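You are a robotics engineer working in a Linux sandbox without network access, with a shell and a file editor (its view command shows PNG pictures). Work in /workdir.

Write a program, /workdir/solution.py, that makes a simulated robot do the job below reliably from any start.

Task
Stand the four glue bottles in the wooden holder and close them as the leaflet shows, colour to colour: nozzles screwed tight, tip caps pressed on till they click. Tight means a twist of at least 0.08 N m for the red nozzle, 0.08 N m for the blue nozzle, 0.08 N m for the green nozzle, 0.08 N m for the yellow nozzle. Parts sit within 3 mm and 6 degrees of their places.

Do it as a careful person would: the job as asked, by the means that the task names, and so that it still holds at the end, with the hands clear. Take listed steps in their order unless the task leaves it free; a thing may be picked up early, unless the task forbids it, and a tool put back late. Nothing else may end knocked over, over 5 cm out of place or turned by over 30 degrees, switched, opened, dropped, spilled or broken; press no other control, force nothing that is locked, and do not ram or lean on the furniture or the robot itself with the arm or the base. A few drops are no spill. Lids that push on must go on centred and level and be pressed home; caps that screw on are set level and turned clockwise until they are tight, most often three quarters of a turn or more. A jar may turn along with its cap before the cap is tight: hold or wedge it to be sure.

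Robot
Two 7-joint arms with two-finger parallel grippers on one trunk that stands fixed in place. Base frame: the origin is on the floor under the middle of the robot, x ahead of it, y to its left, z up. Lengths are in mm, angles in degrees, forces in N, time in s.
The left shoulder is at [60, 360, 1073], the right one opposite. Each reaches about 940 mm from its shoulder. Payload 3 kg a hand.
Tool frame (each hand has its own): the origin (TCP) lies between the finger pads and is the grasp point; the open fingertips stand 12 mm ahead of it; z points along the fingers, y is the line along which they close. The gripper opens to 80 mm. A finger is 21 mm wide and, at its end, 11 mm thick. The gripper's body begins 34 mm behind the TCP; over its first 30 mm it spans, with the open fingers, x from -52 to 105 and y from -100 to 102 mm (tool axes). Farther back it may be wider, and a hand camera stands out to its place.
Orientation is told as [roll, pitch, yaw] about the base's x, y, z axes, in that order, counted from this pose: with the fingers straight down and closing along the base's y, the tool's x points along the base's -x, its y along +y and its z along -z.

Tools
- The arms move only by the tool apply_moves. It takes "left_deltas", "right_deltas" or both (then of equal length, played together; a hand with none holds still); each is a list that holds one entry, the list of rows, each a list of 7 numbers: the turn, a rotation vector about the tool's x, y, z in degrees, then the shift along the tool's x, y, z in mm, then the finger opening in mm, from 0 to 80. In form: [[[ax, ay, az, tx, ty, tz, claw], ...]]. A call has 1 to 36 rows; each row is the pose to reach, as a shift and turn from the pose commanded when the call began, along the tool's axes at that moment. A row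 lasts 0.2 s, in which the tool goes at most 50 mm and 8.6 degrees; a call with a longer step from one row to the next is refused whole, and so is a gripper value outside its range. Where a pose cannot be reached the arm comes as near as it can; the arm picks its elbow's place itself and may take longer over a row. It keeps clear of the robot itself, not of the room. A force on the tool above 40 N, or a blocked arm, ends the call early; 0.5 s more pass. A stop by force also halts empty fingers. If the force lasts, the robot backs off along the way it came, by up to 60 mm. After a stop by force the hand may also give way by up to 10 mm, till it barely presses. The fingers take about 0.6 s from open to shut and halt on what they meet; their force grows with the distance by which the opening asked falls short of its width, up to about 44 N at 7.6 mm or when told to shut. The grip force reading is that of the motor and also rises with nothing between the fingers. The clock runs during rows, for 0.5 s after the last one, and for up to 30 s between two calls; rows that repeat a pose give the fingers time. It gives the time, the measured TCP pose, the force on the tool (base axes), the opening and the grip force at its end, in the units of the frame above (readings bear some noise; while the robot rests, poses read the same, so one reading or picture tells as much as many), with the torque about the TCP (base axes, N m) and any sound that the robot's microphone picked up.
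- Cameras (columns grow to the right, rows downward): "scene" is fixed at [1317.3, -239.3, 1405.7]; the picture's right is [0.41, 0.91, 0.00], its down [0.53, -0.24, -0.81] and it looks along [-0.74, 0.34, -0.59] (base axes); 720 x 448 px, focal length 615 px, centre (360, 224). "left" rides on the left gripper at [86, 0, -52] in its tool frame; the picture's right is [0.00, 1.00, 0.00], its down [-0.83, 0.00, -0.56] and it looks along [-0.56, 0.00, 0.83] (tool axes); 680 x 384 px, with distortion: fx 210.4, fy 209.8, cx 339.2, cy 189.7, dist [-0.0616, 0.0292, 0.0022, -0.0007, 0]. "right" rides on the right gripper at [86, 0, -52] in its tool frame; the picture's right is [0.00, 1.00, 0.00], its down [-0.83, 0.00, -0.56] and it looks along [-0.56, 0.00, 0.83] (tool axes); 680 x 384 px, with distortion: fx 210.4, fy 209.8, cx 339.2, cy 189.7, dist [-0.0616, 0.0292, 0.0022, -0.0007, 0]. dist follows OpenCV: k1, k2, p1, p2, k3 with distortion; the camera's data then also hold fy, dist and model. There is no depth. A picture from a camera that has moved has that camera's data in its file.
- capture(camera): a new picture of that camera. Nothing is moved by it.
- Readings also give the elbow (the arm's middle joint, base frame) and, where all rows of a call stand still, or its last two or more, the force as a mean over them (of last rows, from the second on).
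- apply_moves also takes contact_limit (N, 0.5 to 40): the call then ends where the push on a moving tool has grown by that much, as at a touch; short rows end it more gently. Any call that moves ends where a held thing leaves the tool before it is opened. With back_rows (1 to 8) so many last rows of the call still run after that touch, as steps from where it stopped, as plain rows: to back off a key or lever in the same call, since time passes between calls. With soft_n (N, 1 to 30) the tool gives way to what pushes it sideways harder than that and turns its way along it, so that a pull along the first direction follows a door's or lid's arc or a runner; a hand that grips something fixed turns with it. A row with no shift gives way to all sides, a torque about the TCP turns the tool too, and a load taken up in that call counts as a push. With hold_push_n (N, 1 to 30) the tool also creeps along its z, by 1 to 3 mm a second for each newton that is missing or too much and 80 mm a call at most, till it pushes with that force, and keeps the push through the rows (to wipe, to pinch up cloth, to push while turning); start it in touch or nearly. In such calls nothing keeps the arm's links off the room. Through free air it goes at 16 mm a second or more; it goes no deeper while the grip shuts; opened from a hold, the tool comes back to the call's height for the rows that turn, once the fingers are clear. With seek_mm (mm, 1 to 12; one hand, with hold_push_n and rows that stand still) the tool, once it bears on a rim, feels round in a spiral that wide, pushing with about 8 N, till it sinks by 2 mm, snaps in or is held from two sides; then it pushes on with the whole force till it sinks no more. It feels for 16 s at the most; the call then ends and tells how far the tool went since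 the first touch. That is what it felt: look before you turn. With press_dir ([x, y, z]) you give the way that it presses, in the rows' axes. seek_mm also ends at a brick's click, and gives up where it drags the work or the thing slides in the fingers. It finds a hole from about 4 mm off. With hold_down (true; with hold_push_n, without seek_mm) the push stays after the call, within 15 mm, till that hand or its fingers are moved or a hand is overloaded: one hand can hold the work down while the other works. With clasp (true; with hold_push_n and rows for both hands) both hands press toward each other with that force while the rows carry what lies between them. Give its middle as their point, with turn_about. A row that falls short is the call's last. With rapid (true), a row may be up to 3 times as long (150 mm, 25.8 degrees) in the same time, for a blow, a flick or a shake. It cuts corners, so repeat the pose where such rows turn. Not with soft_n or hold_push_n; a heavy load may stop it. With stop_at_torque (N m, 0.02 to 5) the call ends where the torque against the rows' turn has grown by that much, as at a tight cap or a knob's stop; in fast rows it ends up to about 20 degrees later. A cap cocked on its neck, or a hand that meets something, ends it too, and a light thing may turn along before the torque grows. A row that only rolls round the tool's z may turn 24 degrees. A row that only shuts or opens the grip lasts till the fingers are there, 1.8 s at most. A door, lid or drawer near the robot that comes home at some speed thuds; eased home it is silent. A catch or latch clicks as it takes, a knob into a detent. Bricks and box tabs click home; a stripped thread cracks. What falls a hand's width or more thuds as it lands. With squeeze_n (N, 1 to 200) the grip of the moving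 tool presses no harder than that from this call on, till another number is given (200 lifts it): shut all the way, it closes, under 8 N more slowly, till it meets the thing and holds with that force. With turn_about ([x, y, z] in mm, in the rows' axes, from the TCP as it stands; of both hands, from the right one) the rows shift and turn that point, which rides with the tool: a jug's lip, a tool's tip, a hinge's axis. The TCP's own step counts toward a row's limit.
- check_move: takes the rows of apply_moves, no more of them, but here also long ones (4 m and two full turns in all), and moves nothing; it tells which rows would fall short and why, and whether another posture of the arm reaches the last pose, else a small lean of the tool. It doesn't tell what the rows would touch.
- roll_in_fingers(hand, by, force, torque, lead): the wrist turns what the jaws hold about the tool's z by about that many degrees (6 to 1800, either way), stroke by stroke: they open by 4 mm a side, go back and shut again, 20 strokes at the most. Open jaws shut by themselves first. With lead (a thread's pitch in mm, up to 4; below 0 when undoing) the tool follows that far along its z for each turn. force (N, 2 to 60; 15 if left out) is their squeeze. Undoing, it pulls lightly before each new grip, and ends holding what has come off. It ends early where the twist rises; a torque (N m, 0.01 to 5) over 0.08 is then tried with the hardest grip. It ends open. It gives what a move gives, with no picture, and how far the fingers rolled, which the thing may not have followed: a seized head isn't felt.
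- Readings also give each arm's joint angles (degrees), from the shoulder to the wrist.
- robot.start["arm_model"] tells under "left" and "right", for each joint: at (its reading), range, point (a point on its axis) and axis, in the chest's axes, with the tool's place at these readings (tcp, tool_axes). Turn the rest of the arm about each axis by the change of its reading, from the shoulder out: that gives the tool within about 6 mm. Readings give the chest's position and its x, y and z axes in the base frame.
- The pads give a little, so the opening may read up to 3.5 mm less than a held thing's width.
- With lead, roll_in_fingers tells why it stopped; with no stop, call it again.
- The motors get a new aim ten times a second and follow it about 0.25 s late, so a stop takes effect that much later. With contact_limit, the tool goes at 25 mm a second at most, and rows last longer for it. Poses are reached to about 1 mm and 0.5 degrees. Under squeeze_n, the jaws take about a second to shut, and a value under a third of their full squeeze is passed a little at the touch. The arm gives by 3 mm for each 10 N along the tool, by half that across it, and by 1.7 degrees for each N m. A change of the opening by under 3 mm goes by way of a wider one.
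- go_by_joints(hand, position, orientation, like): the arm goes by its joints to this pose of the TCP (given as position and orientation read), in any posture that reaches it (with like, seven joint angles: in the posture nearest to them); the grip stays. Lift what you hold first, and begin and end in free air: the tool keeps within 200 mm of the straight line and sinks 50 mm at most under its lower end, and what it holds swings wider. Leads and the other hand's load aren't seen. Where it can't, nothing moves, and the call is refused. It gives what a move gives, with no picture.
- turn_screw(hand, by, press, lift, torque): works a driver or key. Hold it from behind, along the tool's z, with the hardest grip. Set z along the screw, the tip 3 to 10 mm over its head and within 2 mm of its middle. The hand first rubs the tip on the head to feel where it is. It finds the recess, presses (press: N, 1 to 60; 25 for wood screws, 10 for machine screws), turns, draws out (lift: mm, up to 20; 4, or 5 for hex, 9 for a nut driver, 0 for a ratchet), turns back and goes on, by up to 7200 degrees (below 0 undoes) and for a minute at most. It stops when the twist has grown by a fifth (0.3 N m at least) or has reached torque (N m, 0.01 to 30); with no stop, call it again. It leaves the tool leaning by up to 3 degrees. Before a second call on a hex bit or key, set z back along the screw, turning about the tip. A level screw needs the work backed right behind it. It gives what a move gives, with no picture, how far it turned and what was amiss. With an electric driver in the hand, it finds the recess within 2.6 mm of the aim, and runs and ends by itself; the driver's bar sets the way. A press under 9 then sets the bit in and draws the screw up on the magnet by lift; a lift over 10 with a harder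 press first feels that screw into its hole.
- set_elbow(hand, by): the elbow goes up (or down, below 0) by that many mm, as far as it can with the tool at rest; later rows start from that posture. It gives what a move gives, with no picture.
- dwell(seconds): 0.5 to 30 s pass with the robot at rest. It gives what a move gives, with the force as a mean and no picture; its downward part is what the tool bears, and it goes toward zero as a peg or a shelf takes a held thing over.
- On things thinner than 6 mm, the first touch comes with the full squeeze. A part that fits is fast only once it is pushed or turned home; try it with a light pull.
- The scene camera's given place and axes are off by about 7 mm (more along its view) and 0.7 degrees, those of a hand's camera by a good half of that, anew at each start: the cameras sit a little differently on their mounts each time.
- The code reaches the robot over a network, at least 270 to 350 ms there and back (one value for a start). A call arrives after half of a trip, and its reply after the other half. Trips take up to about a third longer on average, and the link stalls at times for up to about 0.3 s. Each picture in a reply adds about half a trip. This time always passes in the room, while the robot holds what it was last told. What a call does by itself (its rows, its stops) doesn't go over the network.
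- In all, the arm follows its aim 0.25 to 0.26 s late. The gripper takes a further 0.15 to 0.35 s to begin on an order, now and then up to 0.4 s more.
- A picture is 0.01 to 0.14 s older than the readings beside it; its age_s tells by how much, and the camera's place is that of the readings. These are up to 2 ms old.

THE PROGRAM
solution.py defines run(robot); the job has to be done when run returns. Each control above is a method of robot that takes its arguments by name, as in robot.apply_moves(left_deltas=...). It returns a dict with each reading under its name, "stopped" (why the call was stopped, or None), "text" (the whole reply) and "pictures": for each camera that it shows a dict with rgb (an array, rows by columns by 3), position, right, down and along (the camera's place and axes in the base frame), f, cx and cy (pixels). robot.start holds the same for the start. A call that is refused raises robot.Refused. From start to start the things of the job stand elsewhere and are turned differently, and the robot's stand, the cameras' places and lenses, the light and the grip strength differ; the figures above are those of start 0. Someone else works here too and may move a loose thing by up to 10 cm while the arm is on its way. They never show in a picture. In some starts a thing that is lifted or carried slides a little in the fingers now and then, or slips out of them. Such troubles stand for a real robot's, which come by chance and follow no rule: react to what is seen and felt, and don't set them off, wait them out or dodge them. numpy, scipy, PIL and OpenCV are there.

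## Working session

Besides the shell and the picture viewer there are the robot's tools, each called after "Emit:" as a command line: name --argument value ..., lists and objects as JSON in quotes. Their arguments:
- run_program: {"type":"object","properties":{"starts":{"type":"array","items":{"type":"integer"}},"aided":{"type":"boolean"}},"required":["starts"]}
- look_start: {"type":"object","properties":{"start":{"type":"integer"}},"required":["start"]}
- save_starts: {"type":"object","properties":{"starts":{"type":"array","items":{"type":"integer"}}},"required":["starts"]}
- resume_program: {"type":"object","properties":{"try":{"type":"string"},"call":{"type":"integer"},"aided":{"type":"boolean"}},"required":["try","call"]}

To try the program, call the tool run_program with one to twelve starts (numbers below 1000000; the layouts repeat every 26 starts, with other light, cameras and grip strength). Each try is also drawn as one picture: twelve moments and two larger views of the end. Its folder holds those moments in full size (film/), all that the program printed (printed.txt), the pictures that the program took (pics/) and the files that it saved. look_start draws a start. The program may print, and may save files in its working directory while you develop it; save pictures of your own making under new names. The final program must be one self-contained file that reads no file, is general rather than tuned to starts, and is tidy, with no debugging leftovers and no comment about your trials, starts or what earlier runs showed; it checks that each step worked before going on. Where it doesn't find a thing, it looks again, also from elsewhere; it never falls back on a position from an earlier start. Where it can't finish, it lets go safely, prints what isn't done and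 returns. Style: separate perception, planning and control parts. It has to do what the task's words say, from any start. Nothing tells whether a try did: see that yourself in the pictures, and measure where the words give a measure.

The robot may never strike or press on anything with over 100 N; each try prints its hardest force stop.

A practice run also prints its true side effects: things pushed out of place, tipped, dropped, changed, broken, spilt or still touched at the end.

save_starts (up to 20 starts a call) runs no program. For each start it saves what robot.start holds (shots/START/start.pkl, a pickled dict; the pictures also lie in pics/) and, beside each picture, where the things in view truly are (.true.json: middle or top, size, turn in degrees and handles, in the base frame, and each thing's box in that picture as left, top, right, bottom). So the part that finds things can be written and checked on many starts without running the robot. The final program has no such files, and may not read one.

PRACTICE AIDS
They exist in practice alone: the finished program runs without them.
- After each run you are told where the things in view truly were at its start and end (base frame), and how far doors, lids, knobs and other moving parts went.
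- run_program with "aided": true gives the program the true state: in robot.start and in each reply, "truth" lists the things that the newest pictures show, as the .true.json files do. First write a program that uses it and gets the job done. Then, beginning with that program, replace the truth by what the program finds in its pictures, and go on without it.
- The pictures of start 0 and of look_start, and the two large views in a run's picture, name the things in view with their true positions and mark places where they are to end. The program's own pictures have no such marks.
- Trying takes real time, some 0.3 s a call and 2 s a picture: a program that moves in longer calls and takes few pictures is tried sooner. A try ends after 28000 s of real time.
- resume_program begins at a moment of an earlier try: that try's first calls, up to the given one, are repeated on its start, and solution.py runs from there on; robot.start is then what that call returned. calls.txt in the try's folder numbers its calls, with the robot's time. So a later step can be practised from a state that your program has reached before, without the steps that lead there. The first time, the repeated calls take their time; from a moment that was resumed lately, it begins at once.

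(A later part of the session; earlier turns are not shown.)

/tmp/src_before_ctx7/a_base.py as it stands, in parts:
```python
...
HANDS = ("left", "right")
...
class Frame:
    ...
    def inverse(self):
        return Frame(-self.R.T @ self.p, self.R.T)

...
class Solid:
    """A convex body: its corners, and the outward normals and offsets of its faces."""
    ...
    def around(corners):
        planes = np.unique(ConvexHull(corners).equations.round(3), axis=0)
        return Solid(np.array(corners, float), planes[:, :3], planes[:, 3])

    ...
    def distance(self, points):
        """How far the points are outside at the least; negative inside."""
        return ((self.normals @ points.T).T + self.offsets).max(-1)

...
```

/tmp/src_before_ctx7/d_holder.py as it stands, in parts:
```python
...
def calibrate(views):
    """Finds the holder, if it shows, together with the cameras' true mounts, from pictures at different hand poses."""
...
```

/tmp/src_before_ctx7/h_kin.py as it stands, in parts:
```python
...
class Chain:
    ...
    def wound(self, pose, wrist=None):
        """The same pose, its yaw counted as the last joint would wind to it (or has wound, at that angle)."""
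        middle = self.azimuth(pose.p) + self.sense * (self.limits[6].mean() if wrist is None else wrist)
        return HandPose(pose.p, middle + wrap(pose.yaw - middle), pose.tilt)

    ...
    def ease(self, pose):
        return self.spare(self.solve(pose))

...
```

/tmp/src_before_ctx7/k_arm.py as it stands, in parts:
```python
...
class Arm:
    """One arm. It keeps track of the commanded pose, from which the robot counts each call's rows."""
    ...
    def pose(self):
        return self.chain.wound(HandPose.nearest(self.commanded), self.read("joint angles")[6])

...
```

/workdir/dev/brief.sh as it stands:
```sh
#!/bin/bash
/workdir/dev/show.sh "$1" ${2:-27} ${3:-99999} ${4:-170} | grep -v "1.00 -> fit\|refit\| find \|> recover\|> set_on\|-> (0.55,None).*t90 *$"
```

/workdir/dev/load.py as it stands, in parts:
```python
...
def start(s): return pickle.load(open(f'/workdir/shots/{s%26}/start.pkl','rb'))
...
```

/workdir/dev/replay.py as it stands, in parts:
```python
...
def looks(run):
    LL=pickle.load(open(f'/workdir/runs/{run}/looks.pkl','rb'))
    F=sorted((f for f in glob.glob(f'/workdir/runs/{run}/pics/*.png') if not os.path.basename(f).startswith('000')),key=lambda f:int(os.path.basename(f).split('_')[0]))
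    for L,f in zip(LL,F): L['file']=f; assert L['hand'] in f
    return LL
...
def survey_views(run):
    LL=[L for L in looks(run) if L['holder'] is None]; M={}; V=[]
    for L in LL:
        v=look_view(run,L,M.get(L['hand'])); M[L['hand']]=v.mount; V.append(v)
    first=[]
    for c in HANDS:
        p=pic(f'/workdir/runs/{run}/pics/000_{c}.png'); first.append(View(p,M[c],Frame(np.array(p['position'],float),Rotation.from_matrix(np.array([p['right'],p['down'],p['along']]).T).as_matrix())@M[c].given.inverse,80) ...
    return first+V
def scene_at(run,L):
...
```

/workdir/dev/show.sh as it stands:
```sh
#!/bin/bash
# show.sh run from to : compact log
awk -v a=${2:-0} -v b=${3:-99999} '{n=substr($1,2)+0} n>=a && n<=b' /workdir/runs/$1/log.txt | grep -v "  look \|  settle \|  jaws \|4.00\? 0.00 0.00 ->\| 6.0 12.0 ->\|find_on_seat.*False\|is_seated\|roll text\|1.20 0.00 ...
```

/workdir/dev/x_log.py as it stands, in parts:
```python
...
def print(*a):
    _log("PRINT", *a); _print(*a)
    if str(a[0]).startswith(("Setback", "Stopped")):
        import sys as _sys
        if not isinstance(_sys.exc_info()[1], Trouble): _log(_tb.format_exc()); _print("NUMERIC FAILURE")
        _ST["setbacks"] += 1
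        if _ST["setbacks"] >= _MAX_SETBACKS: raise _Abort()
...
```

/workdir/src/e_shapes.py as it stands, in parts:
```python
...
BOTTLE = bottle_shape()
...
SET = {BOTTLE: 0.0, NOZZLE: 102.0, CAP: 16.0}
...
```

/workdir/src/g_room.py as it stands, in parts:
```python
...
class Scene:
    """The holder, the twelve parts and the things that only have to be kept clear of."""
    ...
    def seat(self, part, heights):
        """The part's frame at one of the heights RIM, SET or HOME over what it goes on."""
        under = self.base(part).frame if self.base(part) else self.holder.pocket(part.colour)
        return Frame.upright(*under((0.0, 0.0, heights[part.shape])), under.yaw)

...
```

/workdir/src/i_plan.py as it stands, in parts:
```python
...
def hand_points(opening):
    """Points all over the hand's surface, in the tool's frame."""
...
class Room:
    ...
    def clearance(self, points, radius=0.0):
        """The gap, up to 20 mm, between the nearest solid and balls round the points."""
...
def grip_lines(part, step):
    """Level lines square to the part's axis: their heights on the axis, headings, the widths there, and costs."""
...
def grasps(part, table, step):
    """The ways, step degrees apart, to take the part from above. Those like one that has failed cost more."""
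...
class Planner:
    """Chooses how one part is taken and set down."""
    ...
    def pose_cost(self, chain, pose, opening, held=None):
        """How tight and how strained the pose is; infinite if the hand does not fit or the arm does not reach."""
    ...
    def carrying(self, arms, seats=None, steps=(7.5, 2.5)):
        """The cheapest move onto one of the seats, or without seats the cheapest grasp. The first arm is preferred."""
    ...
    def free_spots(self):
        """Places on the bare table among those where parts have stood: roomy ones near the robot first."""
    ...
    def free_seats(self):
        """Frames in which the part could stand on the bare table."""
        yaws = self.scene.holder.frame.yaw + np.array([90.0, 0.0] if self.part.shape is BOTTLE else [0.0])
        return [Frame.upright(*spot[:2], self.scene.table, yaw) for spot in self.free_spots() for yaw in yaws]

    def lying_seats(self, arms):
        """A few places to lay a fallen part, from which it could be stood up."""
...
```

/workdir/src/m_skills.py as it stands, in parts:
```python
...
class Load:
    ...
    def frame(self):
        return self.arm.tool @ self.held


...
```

Emit:
run_program --starts '[39,40,41,42,43,44,45,46,47,48]'

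```text
start 39: the program ran to its end; ended at 812 s after 304 calls; force stops 0; side effects: none; picture: runs/025_start39/film.png
truly, at the start (base frame, mm): red-labelled glue bottle middle [580.0, 180.0, 793.0], turned 116.0 degrees; blue-labelled glue bottle middle [471.0, 222.0, 793.0], turned 162.0 degrees; green-labelled glue bottle middle [767.0, -45.0, 793.0], turned -75.0 degrees; yellow-labelled glue bottle middle [571.0, -83.0, 793.0], turned 22.0 degrees; red nozzle middle [508.0, -11.0, 757.0], turned -35.0 degrees; red tip cap middle [684.0, 153.0, 752.0], turned 41.0 degrees; blue nozzle middle [642.0, 209.0, 757.0], turned 38.0 degrees; blue tip cap middle [753.0, 106.0, 752.0], turned 47.0 degrees; green nozzle middle [669.0, -81.0, 757.0], turned -44.0 degrees; green tip cap middle [407.0, -64.0, 752.0], turned -82.0 degrees; yellow nozzle middle [469.0, 148.0, 757.0], turned 159.0 degrees; yellow tip cap middle [381.0, -19.0, 752.0], turned 152.0 degrees; glue bottle leaflet middle [563.0, 416.0, 873.0], turned 3.0 degrees
truly, at the end (base frame, mm): red-labelled glue bottle middle [469.0, 59.0, 801.0], turned 90.0 degrees; blue-labelled glue bottle middle [533.0, 60.0, 801.0], turned 91.0 degrees; green-labelled glue bottle middle [597.0, 60.0, 801.0], turned -88.0 degrees; yellow-labelled glue bottle middle [661.0, 60.0, 801.0], turned 91.0 degrees; red nozzle middle [469.0, 59.0, 861.0], turned -4.0 degrees; red tip cap middle [469.0, 59.0, 871.0], turned 28.0 degrees; blue nozzle middle [533.0, 60.0, 861.0], turned 8.0 degrees; blue tip cap middle [533.0, 60.0, 871.0], turned 52.0 degrees; green nozzle middle [597.0, 60.0, 861.0], turned -40.0 degrees; green tip cap middle [597.0, 60.0, 871.0], turned -79.0 degrees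; yellow nozzle middle [661.0, 60.0, 861.0], turned 145.0 degrees; yellow tip cap middle [661.0, 60.0, 871.0], turned 159.0 degrees
All four bottles stand closed in the holder.

start 40: the program ran to its end; ended at 911 s after 341 calls; force stops 0; side effects: none; picture: runs/025_start40/film.png
truly, at the start (base frame, mm): red-labelled glue bottle middle [578.0, 240.0, 793.0], turned 28.0 degrees; blue-labelled glue bottle middle [486.0, 194.0, 793.0], turned 54.0 degrees; green-labelled glue bottle middle [746.0, 191.0, 793.0], turned -136.0 degrees; yellow-labelled glue bottle middle [650.0, -75.0, 793.0], turned -80.0 degrees; red nozzle middle [435.0, 131.0, 757.0], turned 178.0 degrees; red tip cap middle [770.0, -62.0, 752.0], turned 32.0 degrees; blue nozzle middle [538.0, -112.0, 757.0], turned -138.0 degrees; blue tip cap middle [809.0, -88.0, 752.0], turned -83.0 degrees; green nozzle middle [715.0, -90.0, 757.0], turned 7.0 degrees; green tip cap middle [464.0, -18.0, 752.0], turned -110.0 degrees; yellow nozzle middle [619.0, 169.0, 757.0], turned 79.0 degrees; yellow tip cap middle [528.0, -38.0, 752.0], turned 39.0 degrees; glue bottle leaflet middle [615.0, 404.0, 873.0], turned 0.0 degrees; pink pouch bundle middle [885.0, 215.0, 748.0], turned 2.0 degrees; yellow pouch bundle middle [885.0, 80.0, 748.0], turned -4.0 degrees
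truly, at the end (base frame, mm): red-labelled glue bottle middle [519.0, 60.0, 801.0], turned -91.0 degrees; blue-labelled glue bottle middle [583.0, 59.0, 801.0], turned 90.0 degrees; green-labelled glue bottle middle [647.0, 59.0, 801.0], turned 90.0 degrees; yellow-labelled glue bottle middle [710.0, 59.0, 801.0], turned -90.0 degrees; red nozzle middle [519.0, 60.0, 861.0], turned 164.0 degrees; red tip cap middle [519.0, 60.0, 871.0], turned 34.0 degrees; blue nozzle middle [583.0, 59.0, 861.0], turned -138.0 degrees; blue tip cap middle [583.0, 59.0, 871.0], turned -98.0 degrees; green nozzle middle [647.0, 59.0, 861.0], turned 22.0 degrees; green tip cap middle [647.0, 59.0, 871.0], turned -97.0 degrees; yellow nozzle middle [710.0, 59.0, 861.0], turned 80.0 degrees; yellow tip cap middle [710.0, 59.0, 871.0], turned 38.0 degrees
Setback: the left hand did not arrive (stopped in row 6 (left hand): the held thing left the tool; the commanded pose is now the measured one).
All four bottles stand closed in the holder.

start 41: the program ran to its end; ended at 810 s after 300 calls; force stops 0; side effects: none; picture: runs/025_start41/film.png
truly, at the start (base frame, mm): red-labelled glue bottle middle [481.0, 363.0, 793.0], turned 131.0 degrees; blue-labelled glue bottle middle [419.0, 280.0, 793.0], turned 163.0 degrees; green-labelled glue bottle middle [533.0, 271.0, 793.0], turned -177.0 degrees; yellow-labelled glue bottle middle [361.0, -7.0, 793.0], turned -61.0 degrees; red nozzle middle [718.0, 342.0, 757.0], turned 46.0 degrees; red tip cap middle [714.0, 80.0, 752.0], turned 133.0 degrees; blue nozzle middle [581.0, 35.0, 757.0], turned -160.0 degrees; blue tip cap middle [360.0, 63.0, 752.0], turned 75.0 degrees; green nozzle middle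 [506.0, 31.0, 757.0], turned 108.0 degrees; green tip cap middle [650.0, 292.0, 752.0], turned -1.0 degrees; yellow nozzle middle [341.0, 270.0, 757.0], turned 66.0 degrees; yellow tip cap middle [338.0, 110.0, 752.0], turned -132.0 degrees; glue bottle leaflet middle [508.0, 519.0, 873.0], turned 3.0 degrees; white pouch bundle middle [785.0, 45.0, 748.0], turned 3.0 degrees; pink pouch bundle middle [785.0, 315.0, 748.0], turned 2.0 degrees; yellow pouch bundle middle [785.0, 180.0, 748.0], turned -4.0 degrees
truly, at the end (base frame, mm): red-labelled glue bottle middle [419.0, 160.0, 801.0], turned 90.0 degrees; blue-labelled glue bottle middle [483.0, 159.0, 801.0], turned 91.0 degrees; green-labelled glue bottle middle [547.0, 160.0, 801.0], turned -89.0 degrees; yellow-labelled glue bottle middle [611.0, 159.0, 801.0], turned -90.0 degrees; red nozzle middle [419.0, 160.0, 861.0], turned 46.0 degrees; red tip cap middle [419.0, 160.0, 871.0], turned 133.0 degrees; blue nozzle middle [483.0, 159.0, 861.0], turned -143.0 degrees; blue tip cap middle [483.0, 159.0, 871.0], turned 61.0 degrees; green nozzle middle [547.0, 160.0, 861.0], turned 106.0 degrees; green tip cap middle [547.0, 160.0, 871.0], turned 4.0 degrees; yellow nozzle middle [611.0, 159.0, 861.0], turned 67.0 degrees; yellow tip cap middle [611.0, 159.0, 871.0], turned -132.0 degrees
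All four bottles stand closed in the holder.

start 42: the program ran to its end; ended at 907 s after 338 calls; force stops 0; side effects: none; picture: runs/025_start42/film.png
truly, at the start (base frame, mm): red-labelled glue bottle middle [718.0, -57.0, 793.0], turned -95.0 degrees; blue-labelled glue bottle middle [733.0, 130.0, 793.0], turned 148.0 degrees; green-labelled glue bottle middle [635.0, 251.0, 793.0], turned -178.0 degrees; yellow-labelled glue bottle middle [854.0, 132.0, 793.0], turned 44.0 degrees; red nozzle middle [510.0, 134.0, 757.0], turned -128.0 degrees; red tip cap middle [647.0, -41.0, 752.0], turned -82.0 degrees; blue nozzle middle [577.0, 145.0, 757.0], turned 166.0 degrees; blue tip cap middle [562.0, -13.0, 752.0], turned 14.0 degrees; green nozzle middle [630.0, -103.0, 757.0], turned -155.0 degrees; green tip cap middle [506.0, -63.0, 752.0], turned -10.0 degrees; yellow nozzle middle [833.0, -28.0, 757.0], turned -85.0 degrees; yellow tip cap middle [702.0, -1.0, 752.0], turned -15.0 degrees; glue bottle leaflet middle [713.0, 401.0, 873.0], turned -2.0 degrees
truly, at the end (base frame, mm): red-labelled glue bottle middle [569.0, 60.0, 801.0], turned -89.0 degrees; blue-labelled glue bottle middle [633.0, 60.0, 801.0], turned 91.0 degrees; green-labelled glue bottle middle [698.0, 59.0, 801.0], turned -90.0 degrees; yellow-labelled glue bottle middle [762.0, 59.0, 801.0], turned -89.0 degrees; red nozzle middle [569.0, 60.0, 861.0], turned -110.0 degrees; red tip cap middle [569.0, 60.0, 871.0], turned -80.0 degrees; blue nozzle middle [633.0, 60.0, 861.0], turned 153.0 degrees; blue tip cap middle [633.0, 60.0, 871.0], turned 46.0 degrees; green nozzle middle [698.0, 59.0, 861.0], turned -127.0 degrees; green tip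 cap middle [698.0, 59.0, 871.0], turned -22.0 degrees; yellow nozzle middle [762.0, 59.0, 861.0], turned -70.0 degrees; yellow tip cap middle [762.0, 59.0, 871.0], turned -15.0 degrees
All four bottles stand closed in the holder.

start 43: the program ran to its end; ended at 824 s after 313 calls; force stops 0; side effects: none; picture: runs/025_start43/film.png
truly, at the start (base frame, mm): red-labelled glue bottle middle [499.0, -77.0, 793.0], turned -65.0 degrees; blue-labelled glue bottle middle [418.0, 154.0, 793.0], turned 131.0 degrees; green-labelled glue bottle middle [595.0, 263.0, 793.0], turned -175.0 degrees; yellow-labelled glue bottle middle [730.0, 183.0, 793.0], turned -43.0 degrees; red nozzle middle [714.0, -102.0, 757.0], turned 177.0 degrees; red tip cap middle [757.0, 91.0, 752.0], turned 55.0 degrees; blue nozzle middle [603.0, 150.0, 757.0], turned 144.0 degrees; blue tip cap middle [408.0, -16.0, 752.0], turned -156.0 degrees; green nozzle middle [428.0, -65.0, 757.0], turned -24.0 degrees; green tip cap middle [560.0, -19.0, 752.0], turned 178.0 degrees; yellow nozzle middle [641.0, 205.0, 757.0], turned -9.0 degrees; yellow tip cap middle [380.0, -92.0, 752.0], turned -141.0 degrees; glue bottle leaflet middle [590.0, 428.0, 873.0], turned 1.0 degrees; pink pouch bundle middle [835.0, 215.0, 748.0], turned 2.0 degrees
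truly, at the end (base frame, mm): red-labelled glue bottle middle [469.0, 59.0, 801.0], turned -89.0 degrees; blue-labelled glue bottle middle [533.0, 60.0, 801.0], turned 90.0 degrees; green-labelled glue bottle middle [597.0, 59.0, 801.0], turned -89.0 degrees; yellow-labelled glue bottle middle [661.0, 60.0, 801.0], turned -89.0 degrees; red nozzle middle [469.0, 59.0, 861.0], turned -180.0 degrees; red tip cap middle [469.0, 59.0, 871.0], turned 41.0 degrees; blue nozzle middle [533.0, 60.0, 861.0], turned 114.0 degrees; blue tip cap middle [533.0, 60.0, 871.0], turned -172.0 degrees; green nozzle middle [597.0, 59.0, 861.0], turned -23.0 degrees; green tip cap middle [597.0, 59.0, 871.0], turned 179.0 degrees; yellow nozzle middle [661.0, 60.0, 861.0], turned 21.0 degrees; yellow tip cap middle [661.0, 60.0, 871.0], turned -141.0 degrees
All four bottles stand closed in the holder.

start 44: the program ran to its end; ended at 833 s after 329 calls; force stops 0; side effects: none; picture: runs/025_start44/film.png
truly, at the start (base frame, mm): red-labelled glue bottle middle [584.0, 299.0, 793.0], turned 18.0 degrees; blue-labelled glue bottle middle [451.0, 270.0, 793.0], turned -152.0 degrees; green-labelled glue bottle middle [736.0, 249.0, 793.0], turned 51.0 degrees; yellow-labelled glue bottle middle [382.0, 126.0, 793.0], turned -123.0 degrees; red nozzle middle [468.0, -2.0, 757.0], turned -165.0 degrees; red tip cap middle [674.0, 52.0, 752.0], turned 172.0 degrees; blue nozzle middle [746.0, 326.0, 757.0], turned 157.0 degrees; blue tip cap middle [387.0, -25.0, 752.0], turned 146.0 degrees; green nozzle middle [578.0, -5.0, 757.0], turned -66.0 degrees; green tip cap middle [749.0, 27.0, 752.0], turned -44.0 degrees; yellow nozzle middle [529.0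, 236.0, 757.0], turned -34.0 degrees; yellow tip cap middle [520.0, 80.0, 752.0], turned 134.0 degrees; glue bottle leaflet middle [627.0, 499.0, 873.0], turned -4.0 degrees; white pouch bundle middle [835.0, 45.0, 748.0], turned 3.0 degrees; pink pouch bundle middle [835.0, 315.0, 748.0], turned 2.0 degrees
truly, at the end (base frame, mm): red-labelled glue bottle middle [501.0, 255.0, 768.0], turned -151.0 degrees; blue-labelled glue bottle middle [533.0, 159.0, 801.0], turned -90.0 degrees; green-labelled glue bottle middle [597.0, 160.0, 801.0], turned 91.0 degrees; yellow-labelled glue bottle middle [661.0, 160.0, 801.0], turned -90.0 degrees; red nozzle middle [468.0, -2.0, 757.0], turned -165.0 degrees; red tip cap middle [674.0, 52.0, 752.0], turned 172.0 degrees; blue nozzle middle [533.0, 159.0, 861.0], turned 143.0 degrees; blue tip cap middle [387.0, -25.0, 752.0], turned 146.0 degrees; green nozzle middle [597.0, 160.0, 861.0], turned -50.0 degrees; green tip cap middle [749.0, 27.0, 752.0], turned -44.0 degrees; yellow nozzle middle [540.0, 233.0, 757.0], turned -31.0 degrees; yellow tip cap middle [520.0, 80.0, 752.0], turned 134.0 degrees
Setback: the left hand did not arrive (stopped in row 6 (left hand): the held thing left the tool; the commanded pose is now the measured one).
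Setback: there is no way to grasp the red bottle.
Setback: there is no way to grasp the red bottle.
Setback: there is no way to grasp the red bottle.
Setback: there is no way to grasp the red bottle.
Setback: there is no way to grasp the red bottle.
Setback: there is no way to grasp the red bottle.
Setback: there is no way to grasp the red bottle.
Setback: the yellow nozzle is not where it was seen.
Setback: the hand met something over the yellow nozzle.
Setback: the hand met something over the yellow nozzle.
Setback: the yellow nozzle is not where it was seen.
aborted

start 45: the program ran to its end; ended at 870 s after 309 calls; force stops 0; side effects: none; picture: runs/025_start45/film.png
truly, at the start (base frame, mm): red-labelled glue bottle middle [620.0, 265.0, 793.0], turned 51.0 degrees; blue-labelled glue bottle middle [399.0, 288.0, 793.0], turned 72.0 degrees; green-labelled glue bottle middle [483.0, 69.0, 793.0], turned -164.0 degrees; yellow-labelled glue bottle middle [613.0, 349.0, 793.0], turned 64.0 degrees; red nozzle middle [689.0, 8.0, 757.0], turned -158.0 degrees; red tip cap middle [720.0, 74.0, 752.0], turned -50.0 degrees; blue nozzle middle [697.0, 222.0, 757.0], turned -51.0 degrees; blue tip cap middle [523.0, 284.0, 752.0], turned 10.0 degrees; green nozzle middle [388.0, 8.0, 757.0], turned 35.0 degrees; green tip cap middle [535.0, 9.0, 752.0], turned 85.0 degrees; yellow nozzle middle [336.0, 78.0, 757.0], turned -44.0 degrees; yellow tip cap middle [454.0, 245.0, 752.0], turned 59.0 degrees; glue bottle leaflet middle [527.0, 518.0, 873.0], turned -1.0 degrees; white pouch bundle middle [785.0, 45.0, 748.0], turned 3.0 degrees
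truly, at the end (base frame, mm): red-labelled glue bottle middle [419.0, 161.0, 801.0], turned 90.0 degrees; blue-labelled glue bottle middle [483.0, 160.0, 801.0], turned 91.0 degrees; green-labelled glue bottle middle [547.0, 159.0, 801.0], turned -90.0 degrees; yellow-labelled glue bottle middle [611.0, 160.0, 801.0], turned 91.0 degrees; red nozzle middle [419.0, 161.0, 861.0], turned -157.0 degrees; red tip cap middle [419.0, 161.0, 871.0], turned -50.0 degrees; blue nozzle middle [483.0, 160.0, 861.0], turned -50.0 degrees; blue tip cap middle [483.0, 160.0, 871.0], turned -5.0 degrees; green nozzle middle [547.0, 159.0, 861.0], turned 21.0 degrees; green tip cap middle [547.0, 159.0, 871.0], turned 70.0 degrees; yellow nozzle middle [611.0, 160.0, 861.0], turned 11.0 degrees; yellow tip cap middle [611.0, 160.0, 871.0], turned 44.0 degrees
All four bottles stand closed in the holder.

start 46: the program ran to its end; ended at 825 s after 306 calls; force stops 0; side effects: none; picture: runs/025_start46/film.png
truly, at the start (base frame, mm): red-labelled glue bottle middle [547.0, -90.0, 793.0], turned 43.0 degrees; blue-labelled glue bottle middle [379.0, -56.0, 793.0], turned 157.0 degrees; green-labelled glue bottle middle [592.0, 162.0, 793.0], turned -178.0 degrees; yellow-labelled glue bottle middle [337.0, 186.0, 793.0], turned 26.0 degrees; red nozzle middle [267.0, 122.0, 757.0], turned -82.0 degrees; red tip cap middle [662.0, -46.0, 752.0], turned 107.0 degrees; blue nozzle middle [496.0, 210.0, 757.0], turned -94.0 degrees; blue tip cap middle [644.0, -107.0, 752.0], turned 135.0 degrees; green nozzle middle [309.0, -66.0, 757.0], turned 175.0 degrees; green tip cap middle [659.0, 214.0, 752.0], turned 143.0 degrees; yellow nozzle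 middle [612.0, -24.0, 757.0], turned -129.0 degrees; yellow tip cap middle [487.0, -19.0, 752.0], turned -122.0 degrees; white pouch bundle middle [735.0, -55.0, 748.0], turned 3.0 degrees; glue bottle leaflet middle [465.0, 404.0, 873.0], turned 0.0 degrees; yellow pouch bundle middle [735.0, 80.0, 748.0], turned -4.0 degrees; pink pouch bundle middle [735.0, 215.0, 748.0], turned 2.0 degrees
truly, at the end (base frame, mm): red-labelled glue bottle middle [369.0, 60.0, 801.0], turned 91.0 degrees; blue-labelled glue bottle middle [433.0, 60.0, 801.0], turned 91.0 degrees; green-labelled glue bottle middle [497.0, 59.0, 801.0], turned -89.0 degrees; yellow-labelled glue bottle middle [561.0, 60.0, 801.0], turned 92.0 degrees; red nozzle middle [369.0, 60.0, 861.0], turned -96.0 degrees; red tip cap middle [369.0, 60.0, 871.0], turned 108.0 degrees; blue nozzle middle [433.0, 60.0, 861.0], turned -94.0 degrees; blue tip cap middle [433.0, 60.0, 871.0], turned 127.0 degrees; green nozzle middle [497.0, 59.0, 861.0], turned 175.0 degrees; green tip cap middle [497.0, 59.0, 871.0], turned 128.0 degrees; yellow nozzle middle [561.0, 60.0, 861.0], turned -142.0 degrees; yellow tip cap middle [561.0, 60.0, 871.0], turned -106.0 degrees
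All four bottles stand closed in the holder.

start 47: the program ran to its end; ended at 951 s after 370 calls; force stops 0; side effects: none; picture: runs/025_start47/film.png
truly, at the start (base frame, mm): red-labelled glue bottle middle [799.0, 2.0, 793.0], turned 81.0 degrees; blue-labelled glue bottle middle [468.0, -67.0, 793.0], turned 169.0 degrees; green-labelled glue bottle middle [858.0, -66.0, 793.0], turned 166.0 degrees; yellow-labelled glue bottle middle [576.0, -103.0, 793.0], turned 26.0 degrees; red nozzle middle [684.0, 43.0, 757.0], turned 120.0 degrees; red tip cap middle [549.0, -58.0, 752.0], turned 85.0 degrees; blue nozzle middle [571.0, 91.0, 757.0], turned 50.0 degrees; blue tip cap middle [775.0, -83.0, 752.0], turned -56.0 degrees; green nozzle middle [489.0, -159.0, 757.0], turned -22.0 degrees; green tip cap middle [734.0, -27.0, 752.0], turned -148.0 degrees; yellow nozzle middle [643.0, 162.0, 757.0], turned -86.0 degrees; yellow tip cap middle [584.0, -254.0, 752.0], turned 130.0 degrees; glue bottle leaflet middle [883.0, 148.0, 873.0], turned -49.0 degrees
truly, at the end (base frame, mm): red-labelled glue bottle middle [586.0, -6.0, 801.0], turned 45.0 degrees; blue-labelled glue bottle middle [632.0, -51.0, 801.0], turned -134.0 degrees; green-labelled glue bottle middle [677.0, -97.0, 801.0], turned 46.0 degrees; yellow-labelled glue bottle middle [722.0, -142.0, 801.0], turned 47.0 degrees; red nozzle middle [586.0, -6.0, 861.0], turned 97.0 degrees; red tip cap middle [586.0, -6.0, 871.0], turned 69.0 degrees; blue nozzle middle [632.0, -51.0, 861.0], turned 52.0 degrees; blue tip cap middle [632.0, -51.0, 871.0], turned -23.0 degrees; green nozzle middle [677.0, -97.0, 861.0], turned -36.0 degrees; green tip cap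 middle [677.0, -97.0, 871.0], turned -152.0 degrees; yellow nozzle middle [722.0, -142.0, 861.0], turned -84.0 degrees; yellow tip cap middle [722.0, -142.0, 871.0], turned 115.0 degrees
Setback: the seat of the red tip cap is not as expected.
All four bottles stand closed in the holder.

start 48: the program ran to its end; ended at 879 s after 322 calls; force stops 0; side effects: none; picture: runs/025_start48/film.png
truly, at the start (base frame, mm): red-labelled glue bottle middle [411.0, 219.0, 793.0], turned -2.0 degrees; blue-labelled glue bottle middle [542.0, 11.0, 793.0], turned -25.0 degrees; green-labelled glue bottle middle [681.0, 316.0, 793.0], turned 49.0 degrees; yellow-labelled glue bottle middle [764.0, 300.0, 793.0], turned -84.0 degrees; red nozzle middle [592.0, 269.0, 757.0], turned 94.0 degrees; red tip cap middle [483.0, 62.0, 752.0], turned -3.0 degrees; blue nozzle middle [624.0, -35.0, 757.0], turned -106.0 degrees; blue tip cap middle [505.0, 305.0, 752.0], turned -153.0 degrees; green nozzle middle [633.0, 90.0, 757.0], turned -31.0 degrees; green tip cap middle [716.0, 12.0, 752.0], turned 91.0 degrees; yellow nozzle middle [490.0, 242.0, 757.0], turned 7.0 degrees; yellow tip cap middle [622.0, 34.0, 752.0], turned -19.0 degrees; glue bottle leaflet middle [589.0, 492.0, 873.0], turned -2.0 degrees; white pouch bundle middle [835.0, 45.0, 748.0], turned 3.0 degrees; pink pouch bundle middle [835.0, 315.0, 748.0], turned 2.0 degrees
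truly, at the end (base frame, mm): red-labelled glue bottle middle [469.0, 159.0, 801.0], turned -90.0 degrees; blue-labelled glue bottle middle [533.0, 160.0, 801.0], turned -89.0 degrees; green-labelled glue bottle middle [597.0, 160.0, 801.0], turned -90.0 degrees; yellow-labelled glue bottle middle [661.0, 160.0, 801.0], turned -89.0 degrees; red nozzle middle [469.0, 159.0, 861.0], turned 95.0 degrees; red tip cap middle [469.0, 159.0, 871.0], turned -3.0 degrees; blue nozzle middle [533.0, 160.0, 861.0], turned -105.0 degrees; blue tip cap middle [533.0, 160.0, 871.0], turned -174.0 degrees; green nozzle middle [597.0, 160.0, 861.0], turned -32.0 degrees; green tip cap middle [597.0, 160.0, 871.0], turned 108.0 degrees; yellow nozzle middle [661.0, 160.0, 861.0], turned 22.0 degrees; yellow tip cap middle [661.0, 160.0, 871.0], turned -3.0 degrees
Setback: the fingers did not close on the blue tip cap.
All four bottles stand closed in the holder.
```

```bash
cd /workdir; dev/brief.sh 025_start44 27 | head -70
```

```text
#30 > grip left red bottle GH[584.4 299.4 825.9]y18t0.0w30 t=79.2
#32 lower 825.9 3.0 5.0 -> False | [584.5 299.5 826.3] F[-0.3 -1.1 0. ] op44.9 gf0.0 
#35 !! apply_moves t 90.0 None row 6 (left hand): the held thing left the tool; 
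#35 PRINT Setback: the left hand did not arrive (row 6 (left hand): the held thing left the tool; ).
#38 > seek red bottle t=94.8
#50 best_pose red bottle [584.2 299.8 944.3] 280.0 -> (0.72,F[546.5 280.6 767.6]y-156l89.4) [5.6s]
#50 best_pose yellow nozzle [529.2 236.3 739.9] 160.0 True -> (0.89,F[539.9 232.6 739.9]y-4l0.0) 
#62 best_pose red bottle [564.9 159.9 739.9] 280.0 -> (0.87,F[547.1 280.8 768.7]y152l89.8) [3.6s]
#62 > assemble red bottle t=144.4
#62 next_move False -> None [5.1s]
#62 PRINT Setback: there is no way to grasp the red bottle.
#64 > seek red bottle t=158.4
#75 best_pose red bottle [547.1 280.8 768.7] 280.0 -> (0.80,F[546.8 280.1 767.5]y-117l89.2) [3.3s]
#75 > assemble red bottle t=178.7
#75 next_move False -> None [3.7s]
#75 PRINT Setback: there is no way to grasp the red bottle.
#77 > seek red bottle t=189.9
#88 best_pose red bottle [546.8 280.1 767.5] 280.0 -> (0.80,F[546.9 280.5 767.7]y-108l89.3) [3.7s]
#88 > assemble red bottle t=210.4
#88 next_move False -> None [4.3s]
#88 PRINT Setback: there is no way to grasp the red bottle.
#90 > seek red bottle t=222.8
#101 best_pose red bottle [546.9 280.5 767.7] 280.0 -> (0.55,None) [3.8s]
#113 best_pose red bottle [564.9 159.9 739.9] 280.0 -> (0.89,F[547. 280.8 768.7]y140l89.9) [2.8s]
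#113 > assemble blue bottle t=269.1
#113 next_move False -> M 0.6 right GH[450.1 270.2 825.9]y28t0.0w30 seat F[532.9 159.9 747.9]y90l0.0 
#118 > grip right blue bottle GH[450.3 269.8 825.9]y27t0.0w30 t=281.7
#120 lower 825.9 3.0 5.0 -> False | [450.5 269.9 825.8] F[ 0. -0.5 -1. ] op44.9 gf0.0 
#126 in_hand blue bottle F[ 0.1 -0.3 85.9]y-180l179.8 -> F[-0.2 -0.4 86.1]y-180l179.7 world F[532.1 159.5 793.3]y90l0.3 
#126 measure_seat blue bottle -> F[533.1 160.1 747.9]y90l0.0 
#128 lower 827.0 1.5 5.0 -> True | [533.1 159.7 834.2] F[ 0.1 -0.8 -0.2] op29.3 gf31.6 row 26 
#131 > assemble green bottle t=307.8
#131 next_move False -> M 2.3 left GH[735.9 249.2 825.9]y50t15.0w30 seat F[596.9 160. 747.9]y90l0.0 
#136 > grip left green bottle GH[736.1 249.4 825.9]y50t15.0w30 t=318.4
#138 lower 825.9 3.0 5.0 -> False | [736.5 249. 825.3] F[ 0. -0.4 0.2] op45.2 gf0.1 
#144 in_hand green bottle F[-22.4 0.1 82.4]y180l164.8 -> F[-22.1 0.2 82.6]y180l165.1 world F[596.5 159.6 793. ]y90l0.4 
#144 measure_seat green bottle -> F[596.9 159.6 747.9]y90l0.0 
#146 lower 826.4 1.5 5.0 -> True | [597.6 159.6 833.8] F[ 0.1 0.5 -0.9] op29.2 gf31.8 row 26 
#149 > assemble yellow bottle t=344.2
#149 next_move False -> M 2.1 right GH[381.4 125.2 825.9]y57t0.0w30 seat F[660.9 160. 747.9]y90l0.0 
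#154 > grip right yellow bottle GH[381.5 125.3 825.9]y57t0.0w30 t=354.1
#156 lower 825.9 3.0 5.0 -> False | [381.5 125. 825.2] F[-0.5 0.3 0.1] op45.1 gf0.1 
#162 in_hand yellow bottle F[-0.3 0. 85.3]y180l180.0 -> F[-0.4 -0. 85.5]y180l179.9 world F[660.2 159.8 793.3]y90l0.1 
#162 measure_seat yellow bottle -> F[660.5 159.7 747.9]y90l0.0 
#165 lower 826.4 1.5 5.0 -> True | [660.6 159. 833.4] F[0.6 0.2 0.2] op29.4 gf31.5 row 26 
#168 > assemble red bottle t=382.2
#168 next_move False -> None [5.3s]
#168 PRINT Setback: there is no way to grasp the red bottle.
#170 > seek red bottle t=391.2
#184 best_pose red bottle [547. 280.8 768.7] 280.0 -> (0.81,F[546.8 280.3 767.3]y-106l89.4) [3.4s]
#184 > assemble red bottle t=418.4
#184 next_move False -> None [5.6s]
#184 PRINT Setback: there is no way to grasp the red bottle.
#186 > seek red bottle t=431.5
#197 best_pose red bottle [546.8 280.3 767.3] 280.0 -> (0.82,F[546.9 280.5 767.8]y-139l89.5) [3.5s]
#197 > assemble red bottle t=451.9
#197 next_move False -> None [5.0s]
#197 PRINT Setback: there is no way to grasp the red bottle.
#199 > seek red bottle t=464.5
#210 best_pose red bottle [546.9 280.5 767.8] 280.0 -> (0.79,F[547. 280.5 767.8]y-119l89.4) [4.3s]
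#210 > assemble red bottle t=484.9
#210 next_move False -> None [6.9s]
#210 PRINT Setback: there is no way to grasp the red bottle.
#212 > assemble blue nozzle t=500.3
#212 next_move False -> M 0.2 left GH[746.1 326.6 756.4]y75t0.0w29 seat F[532.9 160. 849.9]y91l0.0 
#215 > grip left blue nozzle GH[745.8 326.8 756.4]y75t0.0w29 t=504.7
#217 lower 756.4 3.0 5.0 -> False | [745.3 326.8 756. ] F[ 0.3 -0.5 -0.1] op43.9 gf0.1 
#223 in_hand blue nozzle F[-0.1 -0. 16.1]y-82l179.9 -> F[-0.1 -0. 15.4]y-82l179.9 world F[533.1 160.4 870.7]y-38l0.1 
#223 measure_seat blue nozzle -> F[533.1 160.2 849.9]y91l0.0 
#225 lower 858.3 1.5 5.0 -> True | [533.3 160. 866. ] F[ 0. 1.2 -0.2] op27.8 gf32.2 row 8 
```

View /workdir/runs/025_start44/film.png

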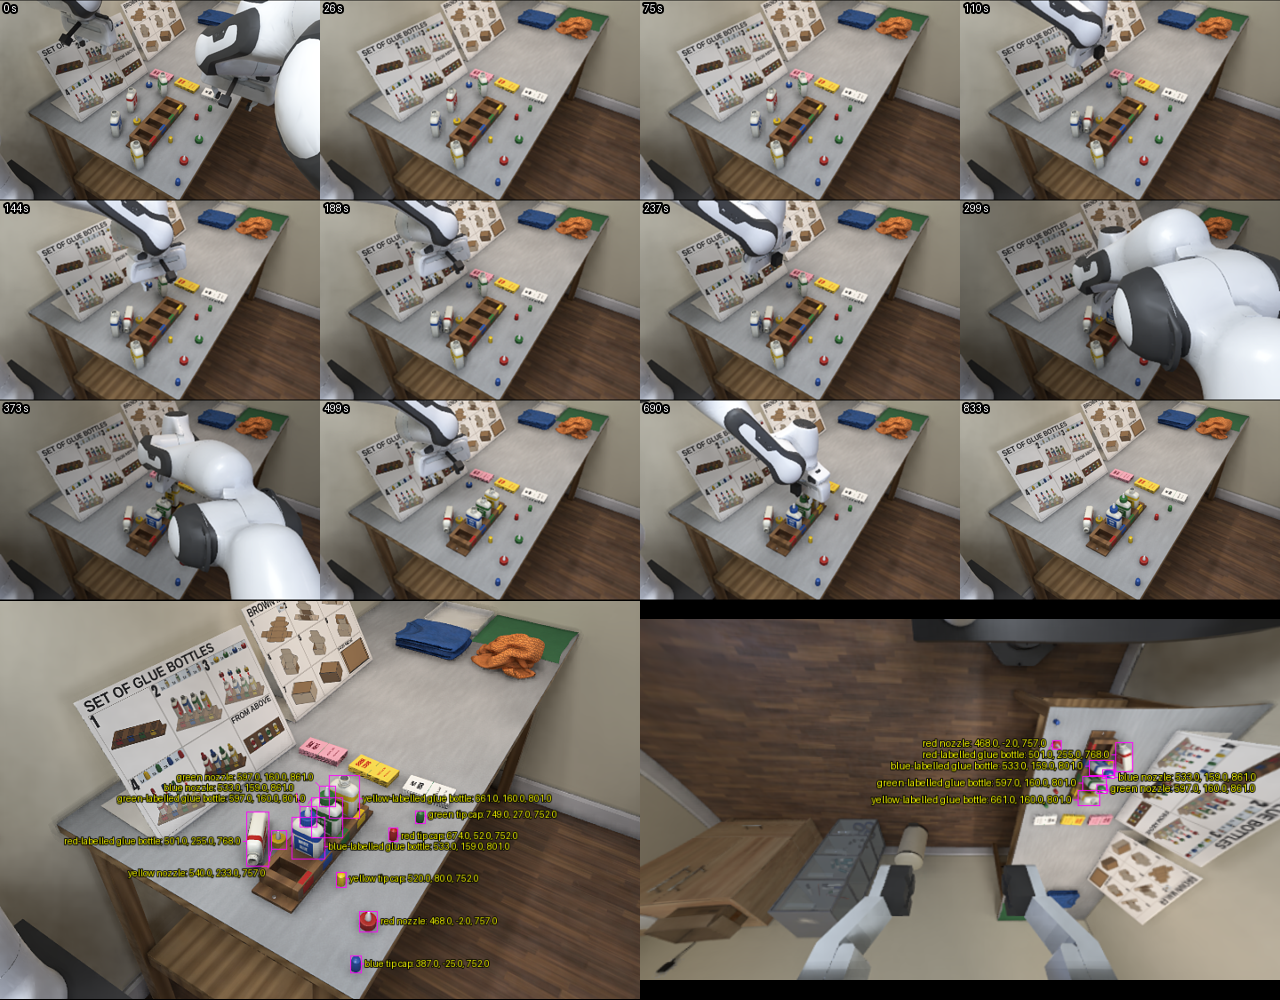

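```bash
cd /workdir/dev; sed -n 1,40p p13.py; cat > r1.py <<'E'
from replay import *
run='025_start44'
LL=looks(run)
print([(L['n'],L['hand']) for L in LL][:60])
V=survey_views(run); H=calibrate(V); S0=Scene(H,V)
print('boards',[b.corners.round() for b in S0.boards]); print('heaps',[(h.corners.min(0),h.corners.max(0)) for h in S0.heaps])
pickle.dump((S0.unexplained,),open('/tmp/un44.pkl','wb'))
E
python3 r1.py
```

```text
from load import *
class FakeRobot:
    def __init__(s,n): s.start=start(n)
def fake_scene(s):
    h=max(filter(None,map(spot_holder,start_views(s))),key=lambda f:f[1].agreement)[0]
    H=Holder(Frame.upright(*h.frame.p[:2]+(2,2),740,round(h.frame.yaw/45)*45),h.order)
    S=Scene.__new__(Scene); S.holder=H; S.table=740.; T=truth(s)
    S.parts={(p.shape,p.colour):p for p in parts_of(T)}
    for sh in SHAPES:
        for c in H.order: S.parts.setdefault((sh,c),Part(sh,c))
    S.boards=[Solid.around(H.frame([(u,250+z*.6+w,z) for u in (-330,700) for z in (0,400) for w in (0,6)])).down_to(740)]
    S.heaps=[Solid.box((240,-170,0),(300,210,18)).at(H.frame)]
    S.standing_room=[p.frame.p for p in S.parts.values() if p.frame]
    return S
class FakeWorker:
    def __init__(w,s): w.scene=fake_scene(s); w.arms=[Arm(FakeRobot(s),h) for h in HANDS]; w.o=[]
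    def tag(w,pl,r):
        c,a,g=r; j=a.chain.solve(g.pose); gap=min(pl.room.clearance(g.pose.frame(hand_points(g.opening))),pl.room.clearance(a.chain.wrist_balls(j),WRIST_RADIUS)); e=a.chain.spare(j)
        return f"{a.hand[0]}{'W' if g.width>50 else ''}{g.pose.tilt or ''}"+(f'g{gap:.0f}' if gap<7 else '')+(f'e{e:.0f}' if e<12 else '')
    def recover(w): pass
    def seek(w,p): w.o.append(f'SEEK[{p}]'); raise Trouble('x')
    def move_aside(w,p):
        pl=Planner(w.scene,p); m=pl.next_move(w.arms,True)
        if m is None: w.o.append('NOASIDE'); return
        tag=w.tag(pl,(m.cost,m.arm,m.grasp))
        p.frame=pl.placing(m.arm.chain,m.grasp.pose.frame.inverse@p.frame,m.grasp.opening,m.seats,m.grasp.pose.yaw)[1]
        w.o.append(f'ASIDE[{p} {tag} {w.scene.holder.frame.inverse(p.frame.p)[:2].round()}]')
    def assemble(w,p):
        S=w.scene
        if p.frame:
            pl=Planner(S,p); m=pl.carrying(w.arms,[S.seat(p,SET)])
            if not m.arm and p.setbacks<1: w.o.append(f'LATER[{p}]'); raise Trouble('x')
            w.o.append(w.tag(pl,(m.cost,m.arm,m.grasp)) if m.arm else f'NONE[{p}]')
        p.frame=S.seat(p,HOME); p.placed=p.done=True
        if p.shape is NOZZLE and not Planner(S,p).from_above(w.arms,p.frame((0,0,14.5)),44): w.o.append('NOSCREW')
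def one(s):
    w=FakeWorker(s); t=time.time(); sol.print=lambda *a:None; work_through(w,Agenda(w.scene,w.arms))
    return ' '.join([str(s),*w.o,'%.0fs'%(time.time()-t)])
if __name__=='__main__':
    from multiprocessing import Pool
[(3, 'left'), (5, 'left'), (7, 'left'), (9, 'left'), (11, 'left'), (13, 'left'), (16, 'right'), (18, 'right'), (20, 'right'), (22, 'right'), (24, 'right'), (26, 'right'), (30, 'left'), (41, 'left'), (44, 'left'), (47, 'left'), (50, 'left'), (53, 'left'), (56, 'left'), (59, 'left'), (62, 'left'), (66, 'left'), (69, 'left'), (72, 'left'), (75, 'left'), (79, 'left'), (82, 'left'), (85, 'left'), (88, 'left'), (92, 'left'), (95, 'left'), (98, 'left'), (101, 'left'), (104, 'left'), (107, 'left'), (110, 'left'), (113, 'left'), (118, 'right'), (126, 'right'), (131, 'right'), (136, 'left'), (144, 'left'), (149, 'left'), (154, 'right'), (162, 'right'), (168, 'right'), (175, 'left'), (178, 'left'), (181, 'left'), (184, 'left'), (188, 'left'), (191, 'left'), (194, 'left'), (197, 'left'), (201, 'left'), (204, 'left'), (207, 'left'), (210, 'left'), (215, 'left'), (223, 'left')]
boards [array([[ 915.,  383.,  738.],
       [ 915.,  378.,  741.],
       [ 930.,  610., 1138.],
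       [ 930.,  605., 1141.],
       [ 308.,  423.,  738.],
       [ 307.,  418.,  741.],
       [ 323.,  650., 1138.],
       [ 322.,  645., 1141.],
       [ 915.,  383.,  740.],
       [ 915.,  378.,  740.],
       [ 930.,  610.,  740.],
       [ 930.,  605.,  740.],
       [ 308.,  423.,  740.],
       [ 307.,  418.,  740.],
       [ 323.,  650.,  740.],
       [ 322.,  645.,  740.]])]
heaps [(array([775.58, 309.46, 739.91]), array([888.43, 380.4 , 758.52])), (array([775.78, -23.42, 739.91]), array([883.79, 112.23, 759.06])), (array([794.93, 137.77, 739.91]), array([859.81, 206.72, 758.46]))]
```

```bash
cd /workdir/dev; cat >> replay.py <<'E'
class FakeRobot:
    def __init__(s,n): s.start=start(n)
def full_scene_at(run,n):
    """scene as believed at the look with call number n, with real boards and heaps; and fake arms"""
    L=[l for l in looks(run) if l['n']<=n][-1]; S=scene_at(run,L); fn=f'/tmp/sur_{run}.pkl'
    if not os.path.exists(fn):
        V=survey_views(run); S0=Scene(calibrate(V),V); pickle.dump(([b.corners for b in S0.boards],[b.corners for b in S0.heaps]),open(fn,'wb'))
    S.boards,S.heaps=([Solid.around(c) for c in x] for x in pickle.load(open(fn,'rb')))
    return S,[Arm(FakeRobot(int(run.split('start')[1])),h) for h in HANDS]
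E
cat > r2.py <<'E'
from replay import *
run='025_start44'
S,arms=full_scene_at(run,215)
S0,_=full_scene_at(run,118); p=S.parts[BOTTLE,'red']; p.frame=S0.parts[BOTTLE,'red'].frame
print(p.frame.p,p.frame.R)
for q in S.parts.values(): print(q, q.frame and q.frame.p)
pl=Planner(S,p)
print(grip_lines(p,7.5))
m=pl.carrying(arms); print('grasp only',m.cost,m.grasp)
print('spots',pl.free_spots())
for name,seats in (('seat',[S.seat(p,SET)]),('free',pl.free_seats()),('lying',pl.lying_seats(arms))):
    m=pl.carrying(arms,seats); print(name,len(seats),m.cost)
for g in grasps(p,S.table,15):
    pts=g.pose.frame(hand_points(g.opening)); held=g.pose.frame.inverse@p.frame; hand=hand_points(g.opening)
    print(g.pose.p,round(g.pose.yaw),g.pose.tilt,g.width,'gap %.1f'%pl.room.clearance(pts),'self %.1f'%min(s.distance(held.inverse(hand[hand[:,2]>-70])).min() for s in BOTTLE.solids),[round(a.chain.ease(a.chain.wound(g.pose))) for a in arms],[round(pl.pose_cost(a.chain,a.chain.wound(g.pose),g.opening,held),1) for a in arms])
E
python3 r2.py
```

```text
[547.04 280.78 768.75] [[-0.01  0.49 -0.87]
 [ 0.   -0.87 -0.49]
 [-1.   -0.01  0.  ]]
red bottle [547.04 280.78 768.75]
blue bottle [532.95 160.   747.91]
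green bottle [597.3  159.27 747.91]
yellow bottle [660.48 159.48 747.91]
red nozzle [467.59  -3.12 739.91]
blue nozzle [746.08 326.61 739.91]
green nozzle [577.8   -5.9  739.91]
yellow nozzle [539.93 232.62 739.91]
red tip cap [673.74  51.45 739.91]
blue tip cap [385.73 -25.86 739.91]
green tip cap [748.7   27.38 739.91]
yellow tip cap [519.56  80.01 739.91]
[(103.5, -60.70338085245092, 22.0, 4.0), (74.0, -60.70423679143904, np.float64(29.6), 0.0), (52.0, -60.70423679143904, np.float64(29.6), 0.5), (24.0, -60.70423679143904, np.float64(29.6), 1.5)]
grasp only inf None
spots [array([383.57,  49.69, 739.91]), array([424.5 ,  61.06, 739.91]), array([596.65,  65.73, 739.91]), array([517.09, 284.84, 739.91]), array([450.1 , 270.2 , 739.91]), array([584.07, 299.47, 739.91]), array([637.66, 281.47, 739.91])]
seat 1 inf
free 14 inf
lying 4 inf
[456.78 230.14 769.  ] -151 -30.0 22.0 gap -14.6 self -13.7 [32, -90] [inf, inf]
[456.78 230.14 769.  ] -151 -15.0 22.0 gap -14.6 self -5.6 [23, 30] [inf, inf]
[456.78 230.14 769.  ] -151 0.0 22.0 gap -13.0 self 5.6 [7, 39] [inf, inf]
[456.78 230.14 769.  ] -151 15.0 22.0 gap -8.4 self 5.7 [8, 21] [inf, inf]
[456.78 230.14 769.  ] -151 30.0 22.0 gap -7.5 self 4.7 [21, 11] [inf, inf]
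[456.78 230.14 769.  ] -151 45.0 22.0 gap -8.7 self 4.4 [18, 17] [inf, inf]
[456.78 230.14 769.  ] 29 -30.0 22.0 gap -7.5 self 4.7 [-41, 11] [inf, inf]
[456.78 230.14 769.  ] 29 -15.0 22.0 gap -5.5 self 5.7 [-10, 21] [inf, inf]
[456.78 230.14 769.  ] 29 0.0 22.0 gap -4.4 self 5.6 [7, 39] [inf, inf]
[456.78 230.14 769.  ] 29 15.0 22.0 gap -14.5 self -4.0 [23, 30] [inf, inf]
[456.78 230.14 769.  ] 29 30.0 22.0 gap -14.6 self -14.6 [32, -90] [inf, inf]
[456.78 230.14 769.  ] 29 45.0 22.0 gap -14.6 self -14.8 [41, -90] [inf, inf]
[482.51 244.57 768.93] -151 -30.0 29.6 gap -14.3 self -10.5 [36, -90] [inf, inf]
[482.51 244.57 768.93] -151 -15.0 29.6 gap -14.4 self -4.0 [27, 15] [inf, inf]
[482.51 244.57 768.93] -151 0.0 29.6 gap -14.1 self 5.5 [9, 34] [inf, inf]
[482.51 244.57 768.93] -151 15.0 29.6 gap -13.8 self 4.4 [7, 24] [inf, inf]
[482.51 244.57 768.93] -151 30.0 29.6 gap -14.3 self 5.8 [19, 12] [inf, inf]
[482.51 244.57 768.93] -151 45.0 29.6 gap -8.1 self 3.4 [21, 15] [inf, inf]
[482.51 244.57 768.93] 29 -30.0 29.6 gap -13.9 self 5.8 [-38, 12] [inf, inf]
[482.51 244.57 768.93] 29 -15.0 29.6 gap -14.3 self 4.4 [-4, 24] [inf, inf]
[482.51 244.57 768.93] 29 0.0 29.6 gap -13.7 self 5.6 [9, 34] [inf, inf]
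[482.51 244.57 768.93] 29 15.0 29.6 gap -14.7 self -4.0 [27, 15] [inf, inf]
[482.51 244.57 768.93] 29 30.0 29.6 gap -13.6 self -11.3 [36, -90] [inf, inf]
[482.51 244.57 768.93] 29 45.0 29.6 gap -14.5 self -14.7 [46, -90] [inf, inf]
[501.7  255.34 768.87] -151 -30.0 29.6 gap -11.8 self -10.1 [40, -90] [inf, inf]
[501.7  255.34 768.87] -151 -15.0 29.6 gap -14.2 self -4.0 [30, -90] [inf, inf]
[501.7  255.34 768.87] -151 0.0 29.6 gap -14.4 self 5.5 [11, 29] [inf, inf]
[501.7  255.34 768.87] -151 15.0 29.6 gap -14.7 self 0.2 [7, 27] [inf, inf]
[501.7  255.34 768.87] -151 30.0 29.6 gap -14.6 self -3.6 [18, 13] [inf, inf]
[501.7  255.34 768.87] -151 45.0 29.6 gap -13.1 self -6.5 [24, 14] [inf, inf]
[501.7  255.34 768.87] 29 -30.0 29.6 gap -14.1 self -3.6 [-36, 13] [inf, inf]
[501.7  255.34 768.87] 29 -15.0 29.6 gap -14.4 self 0.2 [1, 27] [inf, inf]
[501.7  255.34 768.87] 29 0.0 29.6 gap -14.8 self 5.5 [11, 29] [inf, inf]
[501.7  255.34 768.87] 29 15.0 29.6 gap -14.7 self -4.0 [30, -90] [inf, inf]
[501.7  255.34 768.87] 29 30.0 29.6 gap -11.0 self -10.3 [40, -90] [inf, inf]
[501.7  255.34 768.87] 29 45.0 29.6 gap -8.1 self -10.7 [50, -90] [inf, inf]
[526.11 269.04 768.81] -151 -30.0 29.6 gap -0.3 self 0.7 [40, -90] [inf, inf]
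[526.11 269.04 768.81] -151 -15.0 29.6 gap -0.2 self 2.4 [32, -90] [inf, inf]
[526.11 269.04 768.81] -151 0.0 29.6 gap -7.9 self 5.5 [13, 18] [inf, inf]
[526.11 269.04 768.81] -151 15.0 29.6 gap -14.1 self -4.2 [7, 31] [inf, inf]
[526.11 269.04 768.81] -151 30.0 29.6 gap -14.1 self -10.5 [17, 15] [inf, inf]
[526.11 269.04 768.81] -151 45.0 29.6 gap -14.4 self -11.8 [27, 13] [inf, inf]
[526.11 269.04 768.81] 29 -30.0 29.6 gap -14.4 self -10.7 [-33, 15] [inf, inf]
[526.11 269.04 768.81] 29 -15.0 29.6 gap -14.0 self -4.2 [7, 31] [inf, inf]
[526.11 269.04 768.81] 29 0.0 29.6 gap -9.2 self 5.5 [13, 18] [inf, inf]
[526.11 269.04 768.81] 29 15.0 29.6 gap -0.2 self 2.4 [32, -90] [inf, inf]
[526.11 269.04 768.81] 29 30.0 29.6 gap -0.3 self 0.7 [44, -90] [inf, inf]
[526.11 269.04 768.81] 29 45.0 29.6 gap -0.9 self -0.0 [52, -90] [inf, inf]
```

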